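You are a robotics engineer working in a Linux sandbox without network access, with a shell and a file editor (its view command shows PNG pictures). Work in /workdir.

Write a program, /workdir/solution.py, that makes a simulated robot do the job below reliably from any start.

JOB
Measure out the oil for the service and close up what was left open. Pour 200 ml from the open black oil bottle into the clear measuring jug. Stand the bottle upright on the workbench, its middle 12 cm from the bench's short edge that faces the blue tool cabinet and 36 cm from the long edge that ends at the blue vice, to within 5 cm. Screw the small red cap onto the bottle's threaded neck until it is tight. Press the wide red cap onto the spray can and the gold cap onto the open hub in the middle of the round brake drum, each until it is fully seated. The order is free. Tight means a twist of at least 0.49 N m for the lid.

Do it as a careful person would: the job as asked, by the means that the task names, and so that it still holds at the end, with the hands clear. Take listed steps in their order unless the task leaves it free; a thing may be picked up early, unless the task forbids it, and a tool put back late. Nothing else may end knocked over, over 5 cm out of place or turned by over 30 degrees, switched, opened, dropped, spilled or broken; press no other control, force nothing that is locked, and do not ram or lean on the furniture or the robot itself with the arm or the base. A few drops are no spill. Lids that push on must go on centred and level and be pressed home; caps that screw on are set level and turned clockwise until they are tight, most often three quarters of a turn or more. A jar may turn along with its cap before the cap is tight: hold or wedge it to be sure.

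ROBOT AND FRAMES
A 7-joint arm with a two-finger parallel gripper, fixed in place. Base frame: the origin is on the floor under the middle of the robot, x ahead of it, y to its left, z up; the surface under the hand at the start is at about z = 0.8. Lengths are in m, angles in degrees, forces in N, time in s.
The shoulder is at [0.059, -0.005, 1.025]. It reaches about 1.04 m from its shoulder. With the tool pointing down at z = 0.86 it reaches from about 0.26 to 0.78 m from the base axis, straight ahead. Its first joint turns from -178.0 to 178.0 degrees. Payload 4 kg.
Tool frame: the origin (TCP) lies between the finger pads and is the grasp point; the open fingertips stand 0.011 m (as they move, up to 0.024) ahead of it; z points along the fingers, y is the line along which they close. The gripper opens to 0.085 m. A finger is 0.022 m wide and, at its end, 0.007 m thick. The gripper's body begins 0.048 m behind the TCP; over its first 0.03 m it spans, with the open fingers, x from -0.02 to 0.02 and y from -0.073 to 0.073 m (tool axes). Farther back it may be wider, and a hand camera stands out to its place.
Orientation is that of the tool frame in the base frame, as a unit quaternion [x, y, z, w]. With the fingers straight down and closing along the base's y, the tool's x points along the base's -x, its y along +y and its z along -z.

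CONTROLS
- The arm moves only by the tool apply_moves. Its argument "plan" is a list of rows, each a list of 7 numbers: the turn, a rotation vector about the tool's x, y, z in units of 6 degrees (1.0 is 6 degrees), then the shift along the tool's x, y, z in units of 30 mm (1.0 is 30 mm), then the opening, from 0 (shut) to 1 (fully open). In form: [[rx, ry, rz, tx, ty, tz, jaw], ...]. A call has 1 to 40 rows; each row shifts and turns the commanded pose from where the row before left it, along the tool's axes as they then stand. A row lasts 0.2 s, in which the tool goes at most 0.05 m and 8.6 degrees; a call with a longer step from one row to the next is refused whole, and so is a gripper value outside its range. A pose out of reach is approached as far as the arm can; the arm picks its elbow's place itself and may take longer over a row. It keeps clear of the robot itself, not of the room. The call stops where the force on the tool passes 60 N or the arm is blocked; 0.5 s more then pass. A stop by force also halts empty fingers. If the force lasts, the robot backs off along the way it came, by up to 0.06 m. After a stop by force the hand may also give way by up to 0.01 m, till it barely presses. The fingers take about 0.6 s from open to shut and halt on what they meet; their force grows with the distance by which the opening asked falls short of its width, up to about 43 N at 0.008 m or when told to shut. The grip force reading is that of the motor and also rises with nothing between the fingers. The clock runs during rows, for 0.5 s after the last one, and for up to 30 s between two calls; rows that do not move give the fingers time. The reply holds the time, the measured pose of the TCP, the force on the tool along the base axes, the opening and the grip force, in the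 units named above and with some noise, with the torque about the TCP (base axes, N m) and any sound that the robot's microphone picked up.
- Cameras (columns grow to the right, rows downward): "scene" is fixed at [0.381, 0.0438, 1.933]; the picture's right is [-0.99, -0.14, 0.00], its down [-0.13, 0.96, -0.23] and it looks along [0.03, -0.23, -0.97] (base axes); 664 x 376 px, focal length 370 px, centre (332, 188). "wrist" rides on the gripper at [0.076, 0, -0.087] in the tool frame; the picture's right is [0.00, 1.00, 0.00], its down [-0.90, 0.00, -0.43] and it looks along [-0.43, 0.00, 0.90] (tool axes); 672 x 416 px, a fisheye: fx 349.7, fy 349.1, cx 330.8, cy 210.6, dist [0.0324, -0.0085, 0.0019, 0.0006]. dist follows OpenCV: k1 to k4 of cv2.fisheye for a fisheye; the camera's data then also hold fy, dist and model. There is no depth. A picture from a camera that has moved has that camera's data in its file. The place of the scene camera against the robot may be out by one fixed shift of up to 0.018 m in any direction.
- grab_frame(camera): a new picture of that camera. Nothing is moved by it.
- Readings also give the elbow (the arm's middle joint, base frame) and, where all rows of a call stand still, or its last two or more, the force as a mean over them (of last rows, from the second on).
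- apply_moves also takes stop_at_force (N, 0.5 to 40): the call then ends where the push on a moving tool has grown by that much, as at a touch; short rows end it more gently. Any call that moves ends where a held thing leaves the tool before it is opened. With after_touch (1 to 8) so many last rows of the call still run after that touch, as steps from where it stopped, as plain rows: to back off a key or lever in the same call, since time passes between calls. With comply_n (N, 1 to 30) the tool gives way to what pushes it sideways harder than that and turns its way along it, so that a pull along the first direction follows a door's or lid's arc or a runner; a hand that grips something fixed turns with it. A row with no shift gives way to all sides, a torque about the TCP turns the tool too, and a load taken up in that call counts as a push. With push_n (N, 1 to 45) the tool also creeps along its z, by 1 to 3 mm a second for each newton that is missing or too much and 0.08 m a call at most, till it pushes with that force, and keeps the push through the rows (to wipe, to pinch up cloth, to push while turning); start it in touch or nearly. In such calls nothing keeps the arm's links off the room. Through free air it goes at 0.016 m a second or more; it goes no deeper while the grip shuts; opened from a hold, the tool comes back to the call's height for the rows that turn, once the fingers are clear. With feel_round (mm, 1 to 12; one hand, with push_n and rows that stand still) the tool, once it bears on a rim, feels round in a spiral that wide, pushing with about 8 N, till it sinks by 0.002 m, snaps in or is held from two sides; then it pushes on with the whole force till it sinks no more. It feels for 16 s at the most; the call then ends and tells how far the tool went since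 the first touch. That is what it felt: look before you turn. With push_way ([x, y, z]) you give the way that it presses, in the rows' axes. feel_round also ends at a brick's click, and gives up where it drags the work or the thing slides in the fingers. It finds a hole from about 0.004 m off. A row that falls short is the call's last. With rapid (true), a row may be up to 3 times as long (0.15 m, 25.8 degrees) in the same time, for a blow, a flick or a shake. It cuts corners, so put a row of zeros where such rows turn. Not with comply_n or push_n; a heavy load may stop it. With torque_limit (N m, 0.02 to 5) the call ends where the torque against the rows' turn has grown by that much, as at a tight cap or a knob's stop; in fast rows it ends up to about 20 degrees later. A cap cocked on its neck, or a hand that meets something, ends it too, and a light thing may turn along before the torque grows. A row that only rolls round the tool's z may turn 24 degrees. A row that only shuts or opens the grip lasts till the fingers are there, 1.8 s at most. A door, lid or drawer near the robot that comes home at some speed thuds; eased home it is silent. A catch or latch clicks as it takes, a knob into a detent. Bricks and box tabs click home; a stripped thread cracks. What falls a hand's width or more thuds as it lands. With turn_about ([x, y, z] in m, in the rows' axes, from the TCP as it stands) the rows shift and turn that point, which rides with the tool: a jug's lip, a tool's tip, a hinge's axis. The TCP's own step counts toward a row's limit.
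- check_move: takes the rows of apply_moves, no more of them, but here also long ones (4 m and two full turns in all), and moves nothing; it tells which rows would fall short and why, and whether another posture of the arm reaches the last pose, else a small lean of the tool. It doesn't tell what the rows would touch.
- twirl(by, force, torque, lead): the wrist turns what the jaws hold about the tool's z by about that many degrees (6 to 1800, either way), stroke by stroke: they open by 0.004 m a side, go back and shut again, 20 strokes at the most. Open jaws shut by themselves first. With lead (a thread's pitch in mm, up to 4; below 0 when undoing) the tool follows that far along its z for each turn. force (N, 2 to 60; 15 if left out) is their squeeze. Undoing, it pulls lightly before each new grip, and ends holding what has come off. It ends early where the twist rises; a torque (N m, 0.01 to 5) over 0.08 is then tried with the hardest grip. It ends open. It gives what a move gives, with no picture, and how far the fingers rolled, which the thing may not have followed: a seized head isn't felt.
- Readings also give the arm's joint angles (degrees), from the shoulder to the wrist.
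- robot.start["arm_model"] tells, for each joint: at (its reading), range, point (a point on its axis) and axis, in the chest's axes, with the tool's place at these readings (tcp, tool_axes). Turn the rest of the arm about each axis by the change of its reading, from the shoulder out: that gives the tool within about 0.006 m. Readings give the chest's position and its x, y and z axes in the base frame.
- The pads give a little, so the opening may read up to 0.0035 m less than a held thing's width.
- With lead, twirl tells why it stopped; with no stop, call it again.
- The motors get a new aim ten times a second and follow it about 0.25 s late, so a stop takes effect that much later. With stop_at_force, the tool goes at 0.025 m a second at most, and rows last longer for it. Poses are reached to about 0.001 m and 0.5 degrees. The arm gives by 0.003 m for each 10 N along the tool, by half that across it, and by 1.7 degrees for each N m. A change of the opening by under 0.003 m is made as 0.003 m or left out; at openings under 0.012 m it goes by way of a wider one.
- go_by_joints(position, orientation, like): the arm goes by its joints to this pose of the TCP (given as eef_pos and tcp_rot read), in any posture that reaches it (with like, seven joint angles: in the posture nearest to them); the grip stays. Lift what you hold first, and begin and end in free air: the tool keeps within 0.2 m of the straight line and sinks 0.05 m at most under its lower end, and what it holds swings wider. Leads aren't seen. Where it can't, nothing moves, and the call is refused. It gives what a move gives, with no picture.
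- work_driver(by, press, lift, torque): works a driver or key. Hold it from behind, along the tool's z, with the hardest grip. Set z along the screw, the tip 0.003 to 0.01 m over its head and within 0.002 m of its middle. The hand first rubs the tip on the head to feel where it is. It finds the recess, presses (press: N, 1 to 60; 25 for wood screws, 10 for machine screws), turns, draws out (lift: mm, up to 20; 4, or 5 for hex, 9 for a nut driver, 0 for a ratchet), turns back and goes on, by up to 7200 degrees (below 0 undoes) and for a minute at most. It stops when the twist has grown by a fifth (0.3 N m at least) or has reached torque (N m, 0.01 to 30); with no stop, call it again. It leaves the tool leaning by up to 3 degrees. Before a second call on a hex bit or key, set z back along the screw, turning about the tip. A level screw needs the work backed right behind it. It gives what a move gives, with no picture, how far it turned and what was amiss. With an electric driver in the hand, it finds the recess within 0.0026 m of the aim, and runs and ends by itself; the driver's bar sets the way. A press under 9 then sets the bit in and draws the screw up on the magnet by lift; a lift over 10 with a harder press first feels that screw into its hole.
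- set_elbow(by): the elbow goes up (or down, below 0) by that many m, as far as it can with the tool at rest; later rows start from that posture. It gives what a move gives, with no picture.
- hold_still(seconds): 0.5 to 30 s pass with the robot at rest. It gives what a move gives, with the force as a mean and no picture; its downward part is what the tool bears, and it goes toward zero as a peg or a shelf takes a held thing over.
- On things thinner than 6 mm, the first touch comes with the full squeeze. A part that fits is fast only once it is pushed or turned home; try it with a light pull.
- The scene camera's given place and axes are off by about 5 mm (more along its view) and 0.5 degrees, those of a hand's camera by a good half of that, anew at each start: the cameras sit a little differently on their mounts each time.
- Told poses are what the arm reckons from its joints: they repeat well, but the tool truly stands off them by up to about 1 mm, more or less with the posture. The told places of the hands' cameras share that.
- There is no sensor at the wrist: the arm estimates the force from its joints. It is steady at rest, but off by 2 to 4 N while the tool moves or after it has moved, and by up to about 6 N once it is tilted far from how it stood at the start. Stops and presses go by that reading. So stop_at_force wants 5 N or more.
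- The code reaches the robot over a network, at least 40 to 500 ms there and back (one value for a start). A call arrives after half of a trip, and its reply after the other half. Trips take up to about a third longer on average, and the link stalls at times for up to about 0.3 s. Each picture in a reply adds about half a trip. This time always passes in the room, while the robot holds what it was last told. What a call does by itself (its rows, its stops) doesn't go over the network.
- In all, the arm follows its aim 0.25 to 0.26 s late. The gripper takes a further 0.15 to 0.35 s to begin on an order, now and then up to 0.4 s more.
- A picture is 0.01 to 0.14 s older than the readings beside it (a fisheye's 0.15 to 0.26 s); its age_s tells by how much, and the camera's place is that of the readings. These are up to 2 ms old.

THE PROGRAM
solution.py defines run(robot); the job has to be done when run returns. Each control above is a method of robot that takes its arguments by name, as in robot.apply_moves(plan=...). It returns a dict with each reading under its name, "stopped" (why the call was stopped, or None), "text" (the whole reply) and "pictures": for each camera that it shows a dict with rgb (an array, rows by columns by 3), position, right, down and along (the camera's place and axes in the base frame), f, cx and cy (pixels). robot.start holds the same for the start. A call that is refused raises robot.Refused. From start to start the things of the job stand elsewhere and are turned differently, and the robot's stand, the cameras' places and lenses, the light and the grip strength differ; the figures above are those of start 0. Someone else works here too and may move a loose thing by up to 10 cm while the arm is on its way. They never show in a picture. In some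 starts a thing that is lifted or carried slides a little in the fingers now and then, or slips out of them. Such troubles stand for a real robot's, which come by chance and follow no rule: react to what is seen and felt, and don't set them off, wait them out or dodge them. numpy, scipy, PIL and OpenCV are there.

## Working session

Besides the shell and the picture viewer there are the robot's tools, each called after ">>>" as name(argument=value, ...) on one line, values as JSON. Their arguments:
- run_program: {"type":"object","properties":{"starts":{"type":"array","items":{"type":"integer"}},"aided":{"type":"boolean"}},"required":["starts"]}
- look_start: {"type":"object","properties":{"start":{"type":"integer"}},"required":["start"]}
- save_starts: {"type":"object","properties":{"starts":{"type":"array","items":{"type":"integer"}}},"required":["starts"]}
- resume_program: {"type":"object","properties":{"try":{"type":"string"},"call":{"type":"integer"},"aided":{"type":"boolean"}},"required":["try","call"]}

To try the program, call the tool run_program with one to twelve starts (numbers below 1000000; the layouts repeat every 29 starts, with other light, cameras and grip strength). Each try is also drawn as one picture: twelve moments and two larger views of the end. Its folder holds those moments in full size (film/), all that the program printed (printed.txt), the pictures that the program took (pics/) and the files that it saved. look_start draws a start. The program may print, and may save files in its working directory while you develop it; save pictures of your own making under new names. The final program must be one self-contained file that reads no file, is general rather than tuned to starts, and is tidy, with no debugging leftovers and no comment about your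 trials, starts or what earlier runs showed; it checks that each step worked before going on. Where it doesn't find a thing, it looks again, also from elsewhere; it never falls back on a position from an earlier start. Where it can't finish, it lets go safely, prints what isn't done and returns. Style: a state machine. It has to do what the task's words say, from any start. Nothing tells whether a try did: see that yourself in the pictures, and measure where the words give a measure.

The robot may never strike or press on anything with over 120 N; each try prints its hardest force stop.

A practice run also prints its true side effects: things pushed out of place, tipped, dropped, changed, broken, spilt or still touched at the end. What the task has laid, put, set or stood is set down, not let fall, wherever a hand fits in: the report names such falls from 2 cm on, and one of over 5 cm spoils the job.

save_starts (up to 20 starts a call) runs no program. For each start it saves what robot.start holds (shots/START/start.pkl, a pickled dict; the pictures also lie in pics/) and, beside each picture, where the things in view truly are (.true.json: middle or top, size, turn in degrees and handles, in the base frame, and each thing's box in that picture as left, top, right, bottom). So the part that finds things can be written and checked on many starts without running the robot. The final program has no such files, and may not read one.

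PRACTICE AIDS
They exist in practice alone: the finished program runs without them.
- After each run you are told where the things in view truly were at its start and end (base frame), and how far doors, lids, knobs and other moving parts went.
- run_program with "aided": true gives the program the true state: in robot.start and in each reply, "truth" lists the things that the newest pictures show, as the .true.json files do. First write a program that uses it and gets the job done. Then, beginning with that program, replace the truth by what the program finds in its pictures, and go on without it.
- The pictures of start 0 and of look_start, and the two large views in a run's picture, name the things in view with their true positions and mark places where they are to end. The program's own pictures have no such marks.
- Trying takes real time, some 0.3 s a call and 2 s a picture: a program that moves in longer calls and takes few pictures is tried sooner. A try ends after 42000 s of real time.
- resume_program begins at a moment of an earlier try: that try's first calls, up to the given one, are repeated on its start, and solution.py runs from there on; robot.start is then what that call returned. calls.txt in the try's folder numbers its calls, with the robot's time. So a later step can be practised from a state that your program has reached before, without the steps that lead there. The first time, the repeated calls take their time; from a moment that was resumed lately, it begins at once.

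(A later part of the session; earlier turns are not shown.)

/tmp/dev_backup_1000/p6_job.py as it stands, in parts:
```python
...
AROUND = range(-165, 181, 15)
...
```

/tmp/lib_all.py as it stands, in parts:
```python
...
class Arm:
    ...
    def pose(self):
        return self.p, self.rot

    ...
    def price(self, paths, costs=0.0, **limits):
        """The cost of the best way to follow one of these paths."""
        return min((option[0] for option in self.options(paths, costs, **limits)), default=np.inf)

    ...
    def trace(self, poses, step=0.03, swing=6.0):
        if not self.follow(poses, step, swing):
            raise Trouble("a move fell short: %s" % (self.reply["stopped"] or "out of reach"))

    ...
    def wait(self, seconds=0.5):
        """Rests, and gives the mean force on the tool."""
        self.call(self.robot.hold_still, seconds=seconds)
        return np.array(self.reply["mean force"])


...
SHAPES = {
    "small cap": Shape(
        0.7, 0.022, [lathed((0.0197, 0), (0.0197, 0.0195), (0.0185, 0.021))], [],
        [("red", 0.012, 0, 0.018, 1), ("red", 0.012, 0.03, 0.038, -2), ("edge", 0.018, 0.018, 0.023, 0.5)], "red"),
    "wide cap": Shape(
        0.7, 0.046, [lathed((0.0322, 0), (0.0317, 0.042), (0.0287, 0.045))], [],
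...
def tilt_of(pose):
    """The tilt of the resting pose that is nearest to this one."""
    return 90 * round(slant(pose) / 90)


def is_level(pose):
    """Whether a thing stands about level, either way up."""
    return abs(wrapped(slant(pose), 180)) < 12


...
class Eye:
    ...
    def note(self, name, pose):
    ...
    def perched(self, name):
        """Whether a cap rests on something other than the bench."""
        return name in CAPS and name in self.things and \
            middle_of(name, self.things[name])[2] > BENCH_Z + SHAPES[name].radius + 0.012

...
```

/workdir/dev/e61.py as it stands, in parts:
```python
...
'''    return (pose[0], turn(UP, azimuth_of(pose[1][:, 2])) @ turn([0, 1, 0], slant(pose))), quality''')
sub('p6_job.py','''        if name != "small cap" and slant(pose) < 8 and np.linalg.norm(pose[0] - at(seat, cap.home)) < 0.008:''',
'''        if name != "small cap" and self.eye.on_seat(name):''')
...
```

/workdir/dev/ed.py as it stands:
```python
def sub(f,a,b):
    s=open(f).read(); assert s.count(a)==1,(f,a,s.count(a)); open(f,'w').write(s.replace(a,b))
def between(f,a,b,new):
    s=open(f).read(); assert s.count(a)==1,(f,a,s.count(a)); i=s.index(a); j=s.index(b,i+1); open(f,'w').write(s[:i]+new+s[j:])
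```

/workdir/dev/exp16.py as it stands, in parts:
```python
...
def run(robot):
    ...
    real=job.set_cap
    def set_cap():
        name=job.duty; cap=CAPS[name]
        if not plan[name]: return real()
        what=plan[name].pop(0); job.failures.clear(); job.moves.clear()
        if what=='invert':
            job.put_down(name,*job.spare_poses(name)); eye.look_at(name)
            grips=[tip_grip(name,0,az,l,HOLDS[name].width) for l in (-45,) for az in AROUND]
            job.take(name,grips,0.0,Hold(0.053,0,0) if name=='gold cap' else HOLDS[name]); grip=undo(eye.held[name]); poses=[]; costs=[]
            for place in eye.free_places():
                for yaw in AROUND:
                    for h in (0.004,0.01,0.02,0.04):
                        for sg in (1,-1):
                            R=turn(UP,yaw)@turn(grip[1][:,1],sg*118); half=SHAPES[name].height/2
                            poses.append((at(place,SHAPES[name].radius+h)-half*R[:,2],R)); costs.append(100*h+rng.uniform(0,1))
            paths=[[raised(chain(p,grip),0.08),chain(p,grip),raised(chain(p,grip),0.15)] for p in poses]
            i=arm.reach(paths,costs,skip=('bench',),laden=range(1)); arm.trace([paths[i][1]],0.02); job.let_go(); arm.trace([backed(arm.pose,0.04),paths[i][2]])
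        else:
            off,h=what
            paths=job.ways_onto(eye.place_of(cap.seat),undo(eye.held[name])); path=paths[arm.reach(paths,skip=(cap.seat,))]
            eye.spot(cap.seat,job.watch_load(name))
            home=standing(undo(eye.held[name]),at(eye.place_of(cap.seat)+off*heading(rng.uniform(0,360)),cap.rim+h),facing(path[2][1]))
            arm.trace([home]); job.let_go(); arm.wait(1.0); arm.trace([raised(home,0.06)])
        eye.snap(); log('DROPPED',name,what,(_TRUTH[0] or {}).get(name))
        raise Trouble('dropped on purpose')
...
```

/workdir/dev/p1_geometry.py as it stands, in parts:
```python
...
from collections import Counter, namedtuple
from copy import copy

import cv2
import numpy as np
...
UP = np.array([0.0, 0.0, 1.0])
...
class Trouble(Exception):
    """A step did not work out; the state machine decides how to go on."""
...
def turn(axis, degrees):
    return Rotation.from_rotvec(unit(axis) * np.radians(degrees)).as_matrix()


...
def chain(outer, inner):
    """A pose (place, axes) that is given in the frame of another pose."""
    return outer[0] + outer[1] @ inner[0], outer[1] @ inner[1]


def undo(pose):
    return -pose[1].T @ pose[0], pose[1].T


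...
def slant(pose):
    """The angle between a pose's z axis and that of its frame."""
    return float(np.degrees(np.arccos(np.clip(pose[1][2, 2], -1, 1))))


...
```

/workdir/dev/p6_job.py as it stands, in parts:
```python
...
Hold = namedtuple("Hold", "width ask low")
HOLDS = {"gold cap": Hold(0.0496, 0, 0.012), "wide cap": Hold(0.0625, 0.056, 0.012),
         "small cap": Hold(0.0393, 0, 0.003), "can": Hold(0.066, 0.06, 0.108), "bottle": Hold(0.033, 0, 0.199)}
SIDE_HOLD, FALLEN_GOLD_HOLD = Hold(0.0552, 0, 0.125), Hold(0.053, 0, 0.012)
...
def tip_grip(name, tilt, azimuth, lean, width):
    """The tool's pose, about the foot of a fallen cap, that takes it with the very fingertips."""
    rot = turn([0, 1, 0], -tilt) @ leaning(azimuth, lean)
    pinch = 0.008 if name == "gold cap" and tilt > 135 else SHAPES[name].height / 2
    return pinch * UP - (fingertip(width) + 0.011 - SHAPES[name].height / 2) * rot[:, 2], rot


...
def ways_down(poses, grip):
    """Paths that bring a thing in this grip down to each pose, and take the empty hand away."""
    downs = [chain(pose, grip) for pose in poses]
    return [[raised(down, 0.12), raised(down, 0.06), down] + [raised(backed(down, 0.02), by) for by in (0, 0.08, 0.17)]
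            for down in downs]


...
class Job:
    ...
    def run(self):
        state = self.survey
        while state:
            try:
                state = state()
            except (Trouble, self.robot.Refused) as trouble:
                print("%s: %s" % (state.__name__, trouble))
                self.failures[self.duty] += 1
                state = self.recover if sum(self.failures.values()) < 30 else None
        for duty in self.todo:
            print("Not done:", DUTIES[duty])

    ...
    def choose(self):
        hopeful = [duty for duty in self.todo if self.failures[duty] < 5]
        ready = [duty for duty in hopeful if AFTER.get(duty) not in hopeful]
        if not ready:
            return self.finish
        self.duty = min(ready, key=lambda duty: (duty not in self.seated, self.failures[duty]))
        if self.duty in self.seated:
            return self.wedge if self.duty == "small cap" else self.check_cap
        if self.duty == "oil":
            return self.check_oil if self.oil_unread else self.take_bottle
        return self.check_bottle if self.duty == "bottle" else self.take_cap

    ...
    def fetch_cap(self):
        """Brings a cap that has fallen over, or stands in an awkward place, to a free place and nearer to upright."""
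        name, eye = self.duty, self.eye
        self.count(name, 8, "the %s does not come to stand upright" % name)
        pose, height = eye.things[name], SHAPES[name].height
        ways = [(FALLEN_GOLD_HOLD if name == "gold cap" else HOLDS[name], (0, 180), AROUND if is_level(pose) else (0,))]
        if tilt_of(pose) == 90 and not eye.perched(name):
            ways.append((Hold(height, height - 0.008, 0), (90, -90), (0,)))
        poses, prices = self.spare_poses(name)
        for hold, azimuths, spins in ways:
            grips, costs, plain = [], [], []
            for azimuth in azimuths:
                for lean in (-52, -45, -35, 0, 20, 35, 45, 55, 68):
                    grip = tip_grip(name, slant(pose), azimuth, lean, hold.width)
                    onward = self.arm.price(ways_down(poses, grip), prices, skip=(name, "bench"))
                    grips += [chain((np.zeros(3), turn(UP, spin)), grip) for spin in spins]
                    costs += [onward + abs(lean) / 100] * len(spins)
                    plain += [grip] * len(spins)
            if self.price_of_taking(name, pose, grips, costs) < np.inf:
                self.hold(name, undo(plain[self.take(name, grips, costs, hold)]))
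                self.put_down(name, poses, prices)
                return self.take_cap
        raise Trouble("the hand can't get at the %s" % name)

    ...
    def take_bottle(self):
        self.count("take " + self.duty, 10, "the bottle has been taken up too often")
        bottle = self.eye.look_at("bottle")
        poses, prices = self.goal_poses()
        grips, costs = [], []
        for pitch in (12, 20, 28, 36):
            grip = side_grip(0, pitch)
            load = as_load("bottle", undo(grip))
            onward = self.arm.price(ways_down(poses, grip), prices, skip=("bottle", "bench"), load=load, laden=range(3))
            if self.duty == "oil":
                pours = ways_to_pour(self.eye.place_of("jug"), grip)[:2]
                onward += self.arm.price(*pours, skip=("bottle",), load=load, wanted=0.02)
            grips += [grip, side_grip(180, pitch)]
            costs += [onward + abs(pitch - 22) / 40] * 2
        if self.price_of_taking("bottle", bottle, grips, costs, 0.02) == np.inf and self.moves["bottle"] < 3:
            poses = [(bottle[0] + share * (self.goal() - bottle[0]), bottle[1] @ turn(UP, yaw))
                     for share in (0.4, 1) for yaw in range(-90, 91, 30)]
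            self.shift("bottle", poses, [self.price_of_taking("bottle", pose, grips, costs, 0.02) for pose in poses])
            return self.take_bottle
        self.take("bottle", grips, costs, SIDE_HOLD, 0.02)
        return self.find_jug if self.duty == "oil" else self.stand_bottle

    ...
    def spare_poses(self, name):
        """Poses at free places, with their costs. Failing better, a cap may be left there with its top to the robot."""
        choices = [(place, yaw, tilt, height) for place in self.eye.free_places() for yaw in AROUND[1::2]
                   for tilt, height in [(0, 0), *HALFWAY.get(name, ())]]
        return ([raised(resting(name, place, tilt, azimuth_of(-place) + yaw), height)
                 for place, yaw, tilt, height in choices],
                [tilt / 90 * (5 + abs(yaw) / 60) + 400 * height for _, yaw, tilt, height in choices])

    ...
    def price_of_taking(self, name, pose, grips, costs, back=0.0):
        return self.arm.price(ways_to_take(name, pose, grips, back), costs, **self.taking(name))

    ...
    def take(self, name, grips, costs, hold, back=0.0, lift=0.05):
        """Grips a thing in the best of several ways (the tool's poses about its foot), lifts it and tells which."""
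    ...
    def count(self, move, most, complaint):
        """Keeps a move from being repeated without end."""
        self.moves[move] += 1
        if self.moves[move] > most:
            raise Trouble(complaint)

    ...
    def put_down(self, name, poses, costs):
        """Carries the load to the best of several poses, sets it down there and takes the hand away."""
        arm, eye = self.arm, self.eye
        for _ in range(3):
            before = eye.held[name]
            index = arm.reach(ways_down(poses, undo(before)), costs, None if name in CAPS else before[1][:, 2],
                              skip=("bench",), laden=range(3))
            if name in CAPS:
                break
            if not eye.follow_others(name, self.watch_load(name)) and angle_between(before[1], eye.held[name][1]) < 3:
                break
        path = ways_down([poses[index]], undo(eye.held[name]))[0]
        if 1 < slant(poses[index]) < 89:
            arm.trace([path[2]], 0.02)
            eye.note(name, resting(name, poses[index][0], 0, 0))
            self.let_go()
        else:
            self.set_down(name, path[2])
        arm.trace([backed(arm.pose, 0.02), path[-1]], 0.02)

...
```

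```bash
cd /workdir/runs; grep -h "RELEASE\|  take \|TROUBLE" 043_start0/log.txt | cut -c1-260 | sed "s/'name': 'grease cap', //; s/'size': [^]]*], //"; echo; grep -v "choose\|REFUSED\|#[0-9]* survey\|#[0-9]* recover" 043_start8/log.txt | grep -v "v[0-9]* survey" | cut -c1-230 | sed "s/'name': 'grease cap', //; s/'size': [^]]*], //" | head -90
```

```text
  53.7      take ['gold cap'] -> 32 w 0.0496 42.7 z 0.885 lean 15
  83.7      take ['gold cap', 0.0] -> 22 w 0.0556 42.2 z 0.8763 lean 45
 175.6      take ['gold cap'] -> 7 w 0.056 42.6 z 0.8828 lean 52
 190.7   v20 BEFORE RELEASE {'centre': [0.325, -0.494, 0.846], 'yaw': 24.0, 'tilt': 52, 'foot_top_z': [0.81, 0.882]} model [ 0.3248 -0.4946  0.8458] 51.8 lean 76 camera up
 193.2   v21 AFTER RELEASE {'centre': [0.285, -0.503, 0.815], 'yaw': 31.0, 'tilt': 0, 'foot_top_z': [0.8, 0.83]}
 216.7      take ['gold cap'] -> 32 w 0.0496 42.7 z 0.8866 lean 15
 248.5      take ['gold cap', 0.0] -> 22 w 0.0489 41.7 z 0.8771 lean 44
 331.3      take ['gold cap'] -> 7 w 0.056 43.4 z 0.8826 lean 52
 350.0   v35 BEFORE RELEASE {'centre': [0.325, -0.494, 0.845], 'yaw': -88.0, 'tilt': 52, 'foot_top_z': [0.813, 0.878]} model [ 0.3241 -0.4943  0.8455] 52.1 lean 76 camera up
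 352.6   v36 AFTER RELEASE {'centre': [0.292, -0.493, 0.815], 'yaw': -99.0, 'tilt': 0, 'foot_top_z': [0.8, 0.83]}
 376.2      take ['gold cap'] -> 32 w 0.0496 42.2 z 0.8848 lean 15
 406.0      take ['gold cap', 0.0] -> 22 w 0.0556 42.4 z 0.8773 lean 45
 494.3      take ['gold cap'] -> 431 w 0.056 42.8 z 0.8776 lean 68
 508.1   v50 BEFORE RELEASE {'centre': [0.318, -0.149, 0.845], 'yaw': -33.0, 'tilt': 52, 'foot_top_z': [0.805, 0.885]} model [ 0.3182 -0.1491  0.8454] 52.2 lean 60 camera down
 510.6   v51 AFTER RELEASE {'centre': [0.289, -0.167, 0.815], 'yaw': -31.0, 'tilt': 0, 'foot_top_z': [0.8, 0.83]}
 537.4      take ['gold cap'] -> 41 w 0.0496 42.3 z 0.8848 lean 15

  30.1 #24 take_cap wide cap (real 27)
  41.6   v07 spot wide cap moved 1.0 q [1.32 1.32 0.09 0.07 0.07] tilt 0 err [ 0.5 -0.4] true tilt 0
  46.0   v08 spot wide cap moved 0.8 q [1.32 1.32 0.14 0.07 0.02] tilt 0 err [ 0.2 -1.2] true tilt 0
  55.0      take ['wide cap'] -> 109 w 0.0603 16.2 z 0.8815 lean 45
  59.4   v09 refit wide cap [0.6 0.3 0. ] 2.6 w 0.0603 err [-0.2  0.7 -1.2] tilt 0 model 2.5
  59.4   v09 spot can moved 1.4 q [0.64 0.64 0.16 0.16 0.16] tilt 0 err [ 0.7 -1.1] true tilt 0
  66.9 DROPPED wide cap (0.01, 0.01) {'name': 'lid', 'centre': [0.645, 0.631, 0.953], 'yaw': -149.0, 'tilt': 35, 'foot_top_z': [0.91, 0.996]}
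 111.9   v19 AROUND wide cap True [1.37 1.35 0.91 0.83 1.02 1.36 1.37 0.89 1.31 1.31 1.37 1.37 0.91 1.31
 1.31] [0.6457 0.6301 0.9536] slant 35 az -44 true ([0.645, 0.631, 0.953], 35, -149.0)
 111.9 #80 take_cap gold cap (real 95)
 119.6   v20 spot gold cap moved 1.2 q [1.   1.   0.2  0.21 0.15] tilt 0 err [ 0.3 -0.4] true tilt 0
 125.3   v21 spot gold cap moved 0.7 q [1.   1.   0.11 0.13 0.18] tilt 0 err [ 1.  -0.2] true tilt 0
 131.9    #91 apply_moves {} [0.5311, 0.1905, 0.8855] F [-1.1, -0.2, -2.2] w 0.0388 stopped in row 4: the held thing left the tool; the commanded pose is now the measured one
 133.5 TROUBLE a move fell short: stopped in row 4: the held thing left the tool; the commanded pose is now the measured one
 181.7   v30 AROUND wide cap True [0.94 1.34 0.92 1.3  0.95 1.36 1.35 0.91 1.31 1.3  1.36 1.36 0.9  1.31
 1.3 ] [0.6456 0.6303 0.9535] slant 34 az -46 true ([0.645, 0.631, 0.953], 35, -149.0)
 181.7 #127 take_cap wide cap (real 147)
 191.2   v31 spot wide cap moved 1.2 q [1.37 0.63 0.62 0.5  0.5 ] tilt 0 err [0.1 0.4] true tilt 35
 191.2 #131 fetch_cap wide cap (real 154)
 191.2 TROUBLE the hand can't get at the wide cap
 242.9   v40 AROUND wide cap True [0.93 1.35 0.93 1.19 0.82 1.36 1.36 0.91 1.31 1.31 1.36 1.36 0.91 1.31
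 1.31] [0.646  0.6303 0.9532] slant 35 az -44 true ([0.645, 0.631, 0.953], 35, -149.0)
 242.9 #168 take_cap gold cap (real 198)
 250.4   v41 spot gold cap moved 1.0 q [1.02 1.02 0.21 0.2  0.15] tilt 0 err [-0.  -0.1] true tilt 0
 250.4   v41 HOLLOW gold cap False true tilt 0
 250.4   v41 spot gold cap moved 0.0 q [1.02 1.02 0.21 0.15 0.2 ] tilt 0 err [-0.  -0.1] true tilt 0
 256.1   v42 spot gold cap moved 0.7 q [1.   1.   0.12 0.14 0.19] tilt 0 err [ 0.7 -0.2] true tilt 0
 263.5      take ['gold cap'] -> 41 w 0.0491 38.2 z 0.8861 lean 15
 263.5 #179 put_down gold cap (real 213)
 267.4    #182 apply_moves {'stop_at_force': 7} [0.5275, 0.1722, 0.8363] F [0.4, -1.0, 0.3] w 0.0491 stopped in row 12: the force on the tool changed by as much as was asked; the commanded pose now lies on the row's line, as far a
 271.8      set_down ['gold cap'] ->  w 0.0853 0.0 z 0.8363 lean 15
 278.6   v43 spot gold cap moved 0.4 q [1.03 1.03 0.2  0.22 0.17] tilt 0 err [0.2 0.3] true tilt 0
 278.6   v43 HOLLOW gold cap False true tilt 0
 278.6   v43 spot gold cap moved 0.0 q [1.03 1.03 0.2  0.22 0.17] tilt 0 err [0.2 0.3] true tilt 0
 287.7   v44 spot gold cap moved 1.1 q [1.04 1.04 0.41 0.1  0.13] tilt 0 err [0.8 1.3] true tilt 0
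 295.5      take ['gold cap', 0.0] -> 3 w 0.0556 38.7 z 0.8769 lean 45
 316.9 DROPPED gold cap invert {'centre': [0.548, 0.235, 0.815], 'yaw': -48.0, 'tilt': 180, 'foot_top_z': [0.8, 0.83]}
 371.3   v54 AROUND wide cap True [0.93 1.35 0.85 1.31 0.93 1.37 1.36 0.92 1.31 1.31 1.37 1.36 0.9  1.31
 1.31] [0.6456 0.6302 0.9534] slant 34 az -46 true ([0.645, 0.631, 0.953], 35, -149.0)
 371.3 #243 take_cap wide cap (real 297)
 380.8   v55 spot wide cap moved 1.2 q [1.38 0.62 0.6  0.48 0.43] tilt 0 err [0.5 0.4] true tilt 35
 380.8 #247 fetch_cap wide cap (real 303)
 380.8 TROUBLE the hand can't get at the wide cap
 432.3   v64 AROUND wide cap True [0.71 1.36 0.84 1.3  1.02 1.36 1.36 0.91 1.3  1.31 1.36 1.36 0.94 1.31
 1.31] [0.6457 0.6304 0.9535] slant 35 az -46 true ([0.645, 0.631, 0.953], 35, -149.0)
 432.3 #284 take_cap wide cap (real 349)
 441.4   v65 spot wide cap moved 1.3 q [1.39 0.64 0.59 0.5  0.48] tilt 0 err [0.2 0.6] true tilt 35
 441.4 #288 fetch_cap wide cap (real 356)
 441.4 TROUBLE the hand can't get at the wide cap
 493.7   v74 AROUND wide cap True [1.37 1.36 0.88 1.32 0.95 1.37 1.37 0.91 1.32 1.31 1.37 1.37 0.95 1.32
 1.31] [0.6454 0.6296 0.954 ] slant 34 az -48 true ([0.645, 0.631, 0.953], 35, -149.0)
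 493.7 #325 take_cap gold cap (real 405)
 502.6   v75 spot gold cap moved 2.4 q [0.83 0.83 0.22 0.24 0.12] tilt 0 err [2.8 1.5] true tilt 180
 502.6   v75 HOLLOW gold cap True true tilt 180
 502.6   v75 spot gold cap moved 3.3 q [0.92 0.92 0.23 0.19 0.14] tilt 180 err [-0.2  0.4] true tilt 180
 502.6 #328 fetch_cap gold cap (real 412)
 515.6   v76 spot gold cap moved 0.3 q [0.91 0.91 0.21 0.11 0.17] tilt 180 err [-0.3  0.1] true tilt 180
 521.6    #336 apply_moves {} [0.5411, 0.2237, 0.8816] F [-0.1, 0.5, -0.1] w 0.0448 stopped in row 4: the held thing left the tool; the commanded pose is now the measured one
 523.1 TROUBLE a move fell short: stopped in row 4: the held thing left the tool; the commanded pose is now the measured one
 570.9   v85 AROUND wide cap True [0.83 1.36 0.89 0.78 0.93 1.37 1.36 0.92 1.31 1.31 1.37 1.36 0.92 1.31
 1.31] [0.6458 0.6302 0.9536] slant 35 az -45 true ([0.645, 0.631, 0.953], 35, -149.0)
 570.9 #374 take_cap wide cap (real 477)
 580.2   v86 spot wide cap moved 1.6 q [1.38 0.63 0.6  0.49 0.44] tilt 0 err [0.2 0.7] true tilt 35
 580.2 #378 fetch_cap wide cap (real 484)
 580.2 TROUBLE the hand can't get at the wide cap
 632.2   v95 AROUND wide cap True [1.36 1.37 0.91 1.32 0.96 1.37 1.37 0.9  1.32 1.32 1.37 1.37 0.95 1.32
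 1.31] [0.6458 0.6305 0.9532] slant 35 az -44 true ([0.645, 0.631, 0.953], 35, -149.0)
 632.2 #415 take_cap gold cap (real 534)
 640.9   v96 spot gold cap moved 1.6 q [0.81 0.81 0.23 0.21 0.15] tilt 0 [0.5449 0.2417 0.8   ]
 640.9   v96 HOLLOW gold cap True true tilt None
 640.9   v96 spot gold cap moved 3.1 q [0.9  0.9  0.19 0.14 0.19] tilt 180 [0.5422 0.2403 0.83  ]
 640.9 #418 fetch_cap gold cap (real 540)
 653.8   v97 spot gold cap moved 0.1 q [0.91 0.91 0.2  0.11 0.2 ] tilt 180 [0.5422 0.2403 0.83  ]
 660.0    #426 apply_moves {} [0.5356, 0.2296, 0.8819] F [0.1, 2.5, -0.1] w 0.0416 stopped in row 4: the held thing left the tool; the commanded pose is now the measured one
 661.4 TROUBLE a move fell short: stopped in row 4: the held thing left the tool; the commanded pose is now the measured one
 710.8   v106 AROUND wide cap True [0.93 1.36 0.84 1.31 0.54 1.36 1.36 0.91 1.3  1.31 1.36 1.37 0.9  1.31
 1.31] [0.646  0.6303 0.9534] slant 35 az -44 true ([0.645, 0.631, 0.953], 35, -149.0)
 710.8 #464 take_cap wide cap (real 601)
 720.3   v107 spot wide cap moved 1.5 q [1.38 0.64 0.61 0.48 0.49] tilt 0 err [0.5 0.7] true tilt 35
 720.3 #468 fetch_cap wide cap (real 609)
 720.3 TROUBLE the hand can't get at the wide cap
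 771.3   v116 AROUND wide cap True [1.36 1.34 0.93 0.94 0.94 1.36 1.35 0.91 1.31 1.31 1.36 1.36 0.91 1.31
 1.31] [0.6458 0.6303 0.9536] slant 35 az -43 true ([0.645, 0.631, 0.953], 35, -149.0)
 771.3 #505 take_cap gold cap (real 660)
 780.1   v117 spot gold cap moved 2.3 q [0.84 0.84 0.23 0.21 0.15] tilt 0 [0.5451 0.2442 0.8   ]
 780.1   v117 HOLLOW gold cap True true tilt None
 780.1   v117 spot gold cap moved 3.4 q [0.9  0.9  0.19 0.29 0.19] tilt 180 [0.542  0.2427 0.83  ]
 780.1 #508 fetch_cap gold cap (real 668)
 793.8   v118 spot gold cap moved 0.2 q [0.92 0.92 0.2  0.1  0.19] tilt 180 [0.5422 0.2427 0.83  ]
 800.6    #517 apply_moves {} [0.5348, 0.2294, 0.883] F [-0.5, 0.9, 0.1] w 0.0444 stopped in row 4: the held thing left the tool; the commanded pose is now the measured one
```

```bash
cd /workdir/dev; cat > e63.py <<'EOF'
from ed import *
between('p6_job.py','''        pose, height = eye.things[name], SHAPES[name].height''','''    def set_cap''','''        pose, height, back = eye.things[name], SHAPES[name].height, 0.03 * eye.perched(name)
        ways = [(FALLEN_GOLD_HOLD if name == "gold cap" else HOLDS[name], (0, 180))]
        if tilt_of(pose) == 90 and not back:
            ways.append((Hold(height, height - 0.008, 0), (90, -90)))
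        spins = [turn(UP, spin) for spin in (AROUND if back or is_level(pose) else (0,))]
        poses, prices = self.spare_poses(name)
        for hold, azimuths in ways:
            grips, costs, plain = [], [], []
            for azimuth, lean in product(azimuths, (-52, -45, -35, 0, 20, 35, 45, 55, 68)):
                grip = tip_grip(name, slant(pose), azimuth, lean, hold.width)
                onward = self.arm.price(ways_down(poses, grip), prices, skip=(name, "bench"))
                for spin in spins:
                    grips.append(chain((np.zeros(3), spin), grip))
                    costs.append(onward + abs(lean) / 100 + 10 * abs(pose[1][2] @ grips[-1][1][:, 1]))
                    plain.append(grip)
            if self.price_of_taking(name, pose, grips, costs, back) < np.inf:
                self.hold(name, undo(plain[self.take(name, grips, costs, hold, back)]))
                self.put_down(name, poses, prices)
                return self.take_cap
        raise Trouble("the hand can't get at the %s" % name)

''')
sub('p1_geometry.py','''from copy import copy
''','''from copy import copy
from itertools import product
''')
sub('p6_job.py','''            arm.trace([path[2]], 0.02)
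            eye.note(''','''            arm.trace([path[2]], 0.02)
            arm.wait()
            eye.note(''')
sub('p6_job.py','self.failures[duty] < 5]','self.failures[duty] < 10]')
sub('p6_job.py','sum(self.failures.values()) < 30','sum(self.failures.values()) < 55')
sub('p6_job.py','self.count(name, 8, "the %s does not come','self.count(name, 14, "the %s does not come')
sub('p6_job.py','self.count("take " + self.duty, 10,','self.count("take " + self.duty, 14,')
EOF
python3 e63.py; cat > x_plans.py <<'EOF'
PLANS={0:{'gold cap':[(0.055,0.01),(0.016,0.025)],'wide cap':[(0.013,0.015)]},
       8:{'wide cap':[(0.01,0.01)]},
       13:{'gold cap':[(0.045,0.005),(0.07,0.005)],'wide cap':[(0.03,0.015)]},
       17:{'wide cap':[(0.0,0.02)],'gold cap':[(0.0,0.02)],'small cap':[(0.008,0.005),(0.03,0.01)]}}
EOF
./build.sh x_log.py x_plans.py exp16.py && echo ok
```

```text
ok
```

>>> run_program(starts=[0,8,13,17], aided=true)

```text
start 0: the program ran to its end; ended at 630 s after 316 calls; force stops 0; side effects: none; picture: runs/044_start0/film.png
truly, at the start (base frame, m): motor oil bottle middle [0.397, 0.014, 0.911], turned 45.0 degrees; measuring jug middle [0.591, -0.133, 0.872], turned -31.0 degrees; workbench top top [0.552, -0.226, 0.8], turned 135.0 degrees; penetrating oil can middle [0.61, -0.374, 0.881], turned 79.0 degrees; brake drum middle [0.433, -0.663, 0.834], turned 7.0 degrees; spark plug middle [0.361, -0.332, 0.843], turned 149.0 degrees; mower cylinder head middle [0.361, -0.332, 0.818], turned 149.0 degrees; lid middle [0.24, -0.368, 0.811], turned 135.0 degrees
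truly, at the end (base frame, m): motor oil bottle middle [0.397, 0.014, 0.911], turned 45.0 degrees; measuring jug middle [0.591, -0.133, 0.872], turned -31.0 degrees; workbench top top [0.552, -0.226, 0.8], turned 135.0 degrees; penetrating oil can middle [0.61, -0.374, 0.881], turned 79.0 degrees; brake drum middle [0.433, -0.663, 0.834], turned 7.0 degrees; grease cap middle [0.433, -0.663, 0.875], turned 53.0 degrees; wheel nut middle [0.394, -0.632, 0.856], turned 7.0 degrees; wheel nut middle [0.464, -0.623, 0.856], turned 7.0 degrees; wheel nut middle [0.402, -0.702, 0.856], turned 7.0 degrees; wheel nut middle [0.473, -0.694, 0.856], turned 7.0 degrees; lid middle [0.61, -0.374, 0.953], turned 104.0 degrees; spark plug middle [0.361, -0.332, 0.843], turned 149.0 degrees; first side latch middle [0.585, -0.661, 0.835], turned to 55.0 degrees (shut 0.0, open 80.0); lid middle [0.24, -0.368, 0.811], turned 135.0 degrees; mower cylinder head middle [0.361, -0.332, 0.818], turned 149.0 degrees; quarter drive deep socket middle [0.69, -0.652, 0.833], turned 135.0 degrees
truly, parts that move: vice jaw slides from 0 (shut) to 80 (open) mm: -0 at the start, -0 to -0 on the way, -0 at the end; first side latch turns from 0 (shut) to 80 (open) degrees: 55 at the start, 55 to 55 on the way, 55 at the end; vice screw bar turns from 0 (shut) to 200 (open) degrees: -0 at the start, -0 to -0 on the way, -0 at the end; second front latch turns from 0 (shut) to 80 (open) degrees: 55 at the start, 55 to 55 on the way, 55 at the end
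set_cap: a move fell short: out of reach
set_cap: dropped on purpose
set_cap: dropped on purpose

start 8: the program ran to its end; ended at 240 s after 138 calls; force stops 0; side effects: none; picture: runs/044_start8/film.png
truly, at the start (base frame, m): motor oil bottle middle [0.49, 0.583, 0.911], turned -177.0 degrees; measuring jug middle [0.388, 0.72, 0.872], turned 0.0 degrees; workbench top top [0.55, 0.63, 0.8], turned 180.0 degrees; penetrating oil can middle [0.628, 0.647, 0.881], turned -68.0 degrees; brake drum middle [0.768, 0.206, 0.834], turned -39.0 degrees; vice jaw middle [0.24, 0.2, 0.87], slid to -0.0 (shut 0.0, open 0.08); vice screw bar middle [0.165, 0.2, 0.846], turned to -0.0 degrees (shut 0.0, open 200.0); grease cap middle [0.53, 0.19, 0.815], turned 180.0 degrees; lid middle [0.43, 0.31, 0.811], turned 180.0 degrees
truly, at the end (base frame, m): motor oil bottle middle [0.49, 0.583, 0.911], turned -177.0 degrees; measuring jug middle [0.388, 0.72, 0.872], turned 0.0 degrees; workbench top top [0.55, 0.63, 0.8], turned 180.0 degrees; penetrating oil can middle [0.629, 0.648, 0.881], turned -68.0 degrees; brake drum middle [0.768, 0.206, 0.834], turned -39.0 degrees; lid middle [0.629, 0.648, 0.953], turned 39.0 degrees; spark plug middle [0.49, 0.42, 0.843], turned -166.0 degrees; mower cylinder head middle [0.49, 0.42, 0.818], turned -166.0 degrees
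truly, parts that move: vice jaw slides from 0 (shut) to 80 (open) mm: -0 at the start, -0 to -0 on the way, -0 at the end; vice screw bar turns from 0 (shut) to 200 (open) degrees: -0 at the start, -0 to -0 on the way, -0 at the end; first side latch turns from 0 (shut) to 80 (open) degrees: 55 at the start, 55 to 55 on the way, 55 at the end
set_cap: the arm was stopped on its way: the held thing left the tool; the commanded pose is now the measured one

start 13: the program ran to its end; ended at 4034 s after 2269 calls; force stops 0; side effects: brake drum/cap tipped; brake drum/cap on the floor; picture: runs/044_start13/film.png
truly, at the start (base frame, m): motor oil bottle middle [0.454, 0.113, 0.911], turned 89.0 degrees; measuring jug middle [0.663, 0.249, 0.872], turned 51.0 degrees; workbench top top [0.7, 0.18, 0.8], turned 180.0 degrees; penetrating oil can middle [0.86, 0.123, 0.881], turned -113.0 degrees; brake drum middle [0.879, -0.184, 0.834], turned 78.0 degrees; spark plug middle [0.64, -0.03, 0.843], turned -166.0 degrees; mower cylinder head middle [0.64, -0.03, 0.818], turned -166.0 degrees
truly, at the end (base frame, m): motor oil bottle middle [0.454, 0.113, 0.911], turned 89.0 degrees; measuring jug middle [0.663, 0.249, 0.872], turned 51.0 degrees; workbench top top [0.7, 0.18, 0.8], turned 180.0 degrees; penetrating oil can middle [0.86, 0.123, 0.881], turned -113.0 degrees; brake drum middle [0.879, -0.184, 0.834], turned 78.0 degrees; wheel nut middle [0.852, -0.143, 0.856], turned 78.0 degrees; wheel nut middle [0.837, -0.212, 0.856], turned 78.0 degrees; wheel nut middle [0.921, -0.157, 0.856], turned 78.0 degrees; wheel nut middle [0.906, -0.226, 0.856], turned 78.0 degrees; spark plug middle [0.64, -0.03, 0.843], turned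 -166.0 degrees; mower cylinder head middle [0.64, -0.03, 0.818], turned -166.0 degrees; first side latch middle [1.031, -0.104, 0.835], turned to 55.0 degrees (shut 0.0, open 80.0); lid middle [0.58, -0.14, 0.811], turned 180.0 degrees; lid middle [1.009, 0.07, 0.832], turned 0.0 degrees; thick extension bar middle [0.971, 0.122, 0.807], turned -168.0 degrees; quarter drive deep socket middle [1.099, -0.023, 0.833], turned 180.0 degrees
truly, parts that move: vice jaw slides from 0 (shut) to 80 (open) mm: -0 at the start, -0 to -0 on the way, -0 at the end; vice screw bar turns from 0 (shut) to 200 (open) degrees: -0 at the start, -0 to -0 on the way, -0 at the end; first side latch turns from 0 (shut) to 80 (open) degrees: 55 at the start, 55 to 55 on the way, 55 at the end; second front latch turns from 0 (shut) to 80 (open) degrees: 55 at the start, 55 to 55 on the way, 55 at the end
set_cap: dropped on purpose
set_cap: a move fell short: out of reach
set_cap: dropped on purpose
fetch_cap: the hand can't get at the wide cap
take_cap: the gold cap has not been found
fetch_cap: the hand can't get at the wide cap
take_cap: the gold cap has not been found
fetch_cap: the hand can't get at the wide cap
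take_cap: the gold cap has not been found
fetch_cap: the hand can't get at the wide cap
take_cap: the gold cap has not been found
fetch_cap: the hand can't get at the wide cap
take_cap: the gold cap has not been found
fetch_cap: the hand can't get at the wide cap
take_cap: the gold cap has not been found
fetch_cap: the hand can't get at the wide cap
take_cap: the gold cap has not been found
fetch_cap: the hand can't get at the wide cap
take_cap: the gold cap has not been found
fetch_cap: the hand can't get at the wide cap
take_cap: the gold cap has not been found
fetch_cap: the hand can't get at the wide cap
Not done: the gold cap is not pressed home on the hub
Not done: the wide cap is not pressed home on the spray can

start 17: the program ran to its end; ended at 2320 s after 1359 calls; force stops 0; side effects: motor oil/cap on the floor; motor oil/cap was dropped, not set down; picture: runs/044_start17/film.png
truly, at the start (base frame, m): motor oil bottle middle [0.533, -0.255, 0.911], turned 0.0 degrees; measuring jug middle [0.699, -0.554, 0.872], turned 1.0 degrees; workbench top top [0.63, -0.55, 0.8], turned 90.0 degrees; penetrating oil can middle [0.545, -0.561, 0.881], turned -45.0 degrees; brake drum middle [0.259, -0.733, 0.834], turned -154.0 degrees; vice jaw middle [0.2, -0.239, 0.87], slid to -0.0 (shut 0.0, open 0.08); vice screw bar middle [0.2, -0.165, 0.846], turned to -0.0 degrees (shut 0.0, open 200.0)
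truly, at the end (base frame, m): motor oil bottle middle [0.533, -0.255, 0.911], turned 0.0 degrees; measuring jug middle [0.699, -0.554, 0.872], turned 1.0 degrees; workbench top top [0.63, -0.55, 0.8], turned 90.0 degrees; penetrating oil can middle [0.545, -0.561, 0.881], turned -45.0 degrees; brake drum middle [0.259, -0.733, 0.834], turned -154.0 degrees; vice screw bar middle [0.2, -0.165, 0.846], turned to -0.0 degrees (shut 0.0, open 200.0); vice jaw middle [0.2, -0.239, 0.87], slid to -0.0 (shut 0.0, open 0.08)
truly, parts that move: vice jaw slides from 0 (shut) to 80 (open) mm: -0 at the start, -0 to -0 on the way, -0 at the end; vice screw bar turns from 0 (shut) to 200 (open) degrees: -0 at the start, -0 to -0 on the way, -0 at the end; first side latch turns from 0 (shut) to 80 (open) degrees: 55 at the start, 55 to 55 on the way, 55 at the end; second front latch turns from 0 (shut) to 80 (open) degrees: 55 at the start, 55 to 55 on the way, 55 at the end
set_cap: dropped on purpose
set_cap: dropped on purpose
set_cap: dropped on purpose
set_cap: dropped on purpose
take_cap: the small cap has not been found
take_cap: the small cap has not been found
take_cap: the small cap has not been found
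take_cap: the small cap has not been found
take_cap: the small cap has not been found
take_cap: the small cap has not been found
take_cap: the small cap has not been found
take_cap: the small cap has not been found
take_cap: the small cap has not been found
Not done: the small cap is not tight on the bottle
```

```bash
cd /workdir/runs; for s in 0 8 13 17; do echo == $s; grep "DROPPED\|AROUND\|  take \|TROUBLE\|heard\|_cap " 044_start$s/log.txt | tr -d '\n' | sed 's/\( *[0-9]*\.[0-9] \+\(#\|v[0-9]\|DROP\|TROU\|take\)\)/\n\1/g' | sed "s/'name': '[a-z ]*', //; s/'size': [^]]*], //; s/AROUND \(.*\) \[[^]]*$/AROUND \1/" | cut -c1-170 | head -32; echo; done
```

```text
== 0

  27.3 #18 take_cap gold cap (real 34)
  52.7      take ['gold cap'] -> 32 w 0.0496 41.0 z 0.8854 lean 15
 124.1   v18 AROUND gold cap True
 124.1 #70 take_cap wide cap (real 117)
 151.7      take ['wide cap'] -> 36 w 0.0601 15.8 z 0.8835 lean 15
 159.0    #90 apply_moves {} [0.6083, -0.3617, 1.0095] F [0.7, 1.1, 0.0] w 0.0853 heard: thud
 164.2 DROPPED wide cap (0.013, 0.015) {'centre': [0.588, -0.229, 0.838], 'yaw': -114.0, 'tilt': 154, 'foot_top_z': [0.798, 0.879]}
 216.2   v31 AROUND gold cap True
 216.2 #127 take_cap gold cap (real 200)
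 226.1 #130 fetch_cap gold cap (real 206)
 253.1      take ['gold cap', np.float64(0.03)] -> 108 w 0.0491 40.9 z 0.9357 lean 21
 267.6 #144 take_cap gold cap (real 256)
 291.0      take ['gold cap'] -> 32 w 0.0496 41.3 z 0.8854 lean 15
 302.4 DROPPED gold cap (0.016, 0.025) {'centre': [0.45, -0.659, 0.883], 'yaw': 95.0, 'tilt': 0, 'foot_top_z': [0.868, 0.898]}
 362.6   v46 AROUND gold cap True
 362.6 #199 take_cap wide cap (real 343)
 375.2 #205 fetch_cap wide cap (real 353)
 394.6      take ['wide cap', np.float64(0.0)] -> 403 w 0.0603 15.7 z 0.878 lean 55
 411.5 #219 take_cap wide cap (real 391)
 420.2 #222 fetch_cap wide cap (real 398)
 441.5      take ['wide cap', np.float64(0.0)] -> 12 w 0.0601 14.6 z 0.8884 lean 0
 454.6 #235 take_cap wide cap (real 432)
 459.8 #238 fetch_cap wide cap (real 436)
 484.5      take ['wide cap', np.float64(0.0)] -> 2 w 0.0596 12.9 z 0.8861 lean 35
 501.0 #252 take_cap wide cap (real 481)
 519.5      take ['wide cap'] -> 25 w 0.0603 16.4 z 0.8824 lean 15
 519.5 #262 set_cap wide cap (real 499)
 531.4    #270 apply_moves {'push_n': 14} [0.6095, -0.3744, 0.9616] F [0.8, -1.7, 14.2] w 0.0659 heard: snap
 539.3 #273 check_cap wide cap (real 524)
 544.0 #276 take_cap gold cap (real 529)
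 547.6 #279 fetch_cap gold cap (real 532)

== 8

  28.9 #24 take_cap wide cap (real 35)
  52.0      take ['wide cap'] -> 109 w 0.0601 16.6 z 0.8836 lean 45
  85.2 #63 take_cap wide cap (real 83)
  95.3 #67 fetch_cap wide cap (real 90)
 109.4      take ['wide cap', np.float64(0.0)] -> 381 w 0.0608 17.4 z 0.8779 lean 45
 123.9 #80 take_cap wide cap (real 121)
 130.7 #84 fetch_cap wide cap (real 127)
 150.1      take ['wide cap', np.float64(0.0)] -> 2 w 0.0601 17.9 z 0.8875 lean 35
 166.5 #99 take_cap wide cap (real 166)
 191.0      take ['wide cap'] -> 109 w 0.0608 16.8 z 0.8836 lean 45
 191.0 #110 set_cap wide cap (real 186)
 217.7 #124 check_cap wide cap (real 220)
 221.7 #127 press_cap wide cap (real 223)
 227.4    #131 apply_moves {'push_n': 15} [0.6224, 0.6381, 0.9993] F [1.3, 4.2, 13.6] w 0.0 heard: snap
 234.5 #134 check_cap wide cap (real 235)

== 13

  28.7 #19 take_cap gold cap (real 35)
  54.4      take ['gold cap'] -> 82 w 0.0492 28.9 z 0.8857 lean 35
  66.0 DROPPED gold cap (0.045, 0.005) {'centre': [0.911, -0.227, 0.873], 'yaw': -172.0, 'tilt': 24, 'foot_top_z': [0.843, 0.903]}
 120.1   v19 AROUND gold cap True
 120.1 #71 take_cap wide cap (real 112)
 147.5      take ['wide cap'] -> 85 w 0.0608 13.7 z 0.8832 lean 35
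 154.8    #91 apply_moves {} [0.8772, 0.0994, 1.0108] F [1.3, -1.0, 3.3] w 0.0847 heard: thud
 217.1   v31 AROUND gold cap True
 217.1 #126 take_cap gold cap (real 195)
 229.7 #132 fetch_cap gold cap (real 204)
 254.1      take ['gold cap', np.float64(0.03)] -> 155 w 0.0557 31.1 z 0.9348 lean 45
 270.5 #150 take_cap gold cap (real 246)
 292.2      take ['gold cap'] -> 81 w 0.0496 29.4 z 0.8857 lean 35
 299.6    #167 hold_still {} [0.9006, -0.2493, 0.9093] F [0.5, -2.7, 1.2] w 0.0851 heard: thud
 303.9 DROPPED gold cap (0.07, 0.005) None
 358.6   v48 AROUND gold cap False
 415.8   v57 AROUND gold cap False
 472.4   v66 AROUND gold cap False
 472.4 #269 take_cap wide cap (real 420)
 484.7 #275 fetch_cap wide cap (real 428)
 484.7 TROUBLE the hand can't get at the wide cap
 550.4   v76 AROUND gold cap False
 609.1   v85 AROUND gold cap False
 666.1   v94 AROUND gold cap False
 666.1 #376 take_cap gold cap (real 579)
 666.1 TROUBLE the gold cap has not been found
 733.1   v103 AROUND gold cap False
 790.3   v112 AROUND gold cap False
 848.6   v121 AROUND gold cap False
 848.6 #479 take_cap wide cap (real 707)
 861.4 #485 fetch_cap wide cap (real 715)

== 17

  26.9 #18 take_cap wide cap (real 32)
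  52.0      take ['wide cap'] -> 55 w 0.0605 16.0 z 0.8835 lean 25
  64.1 DROPPED wide cap (0.0, 0.02) {'centre': [0.545, -0.561, 0.954], 'yaw': 101.0, 'tilt': 0, 'foot_top_z': [0.931, 0.977]}
 122.7   v19 AROUND wide cap True
 122.7 #74 take_cap gold cap (real 116)
 142.7      take ['gold cap'] -> 51 w 0.0496 42.6 z 0.886 lean 25
 153.4 DROPPED gold cap (0.0, 0.02) {'centre': [0.259, -0.733, 0.876], 'yaw': 95.0, 'tilt': 0, 'foot_top_z': [0.861, 0.892]}
 222.3   v32 AROUND wide cap True
 251.8   v35 AROUND gold cap True
 251.8 #150 take_cap wide cap (real 226)
 265.4 #156 check_cap wide cap (real 235)
 267.6 #159 press_cap wide cap (real 238)
 276.3    #164 apply_moves {'push_n': 25} [0.5416, -0.5587, 1.0012] F [1.9, -3.3, 25.3] w 0.0 heard: snap
 283.2 #167 check_cap wide cap (real 254)
 286.5 #170 take_cap small cap (real 257)
 307.5      take ['small cap'] -> 11 w 0.0394 42.9 z 0.8777 lean 0
 316.3    #188 apply_moves {} [0.5246, -0.2577, 1.0543] F [0.7, 1.2, -0.3] w 0.0853 heard: thud
 321.7 DROPPED small cap (0.008, 0.005) {'centre': [0.357, -0.258, 0.811], 'yaw': 97.0, 'tilt': 180, 'foot_top_z': [0.8, 0.822]}
 382.9   v51 AROUND gold cap True
 382.9 #228 take_cap gold cap (real 347)
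 395.6 #234 check_cap gold cap (real 356)
 397.9 #237 press_cap gold cap (real 359)
 406.5    #242 apply_moves {'push_n': 25} [0.2573, -0.7301, 0.9165] F [1.5, 0.8, 26.2] w 0.0 heard: snap
 413.2 #245 check_cap gold cap (real 376)
 416.8 #248 take_cap small cap (real 380)
 424.8 #252 fetch_cap small cap (real 386)
 443.4      take ['small cap', np.float64(0.0)] -> 64 w 0.0391 43.0 z 0.8798 lean 35
 460.4 #266 take_cap small cap (real 420)
 464.9 #269 fetch_cap small cap (real 424)
 482.6      take ['small cap', np.float64(0.0)] -> 2 w 0.0394 42.7 z 0.8885 lean 35
 502.6 #282 take_cap small cap (real 465)
```

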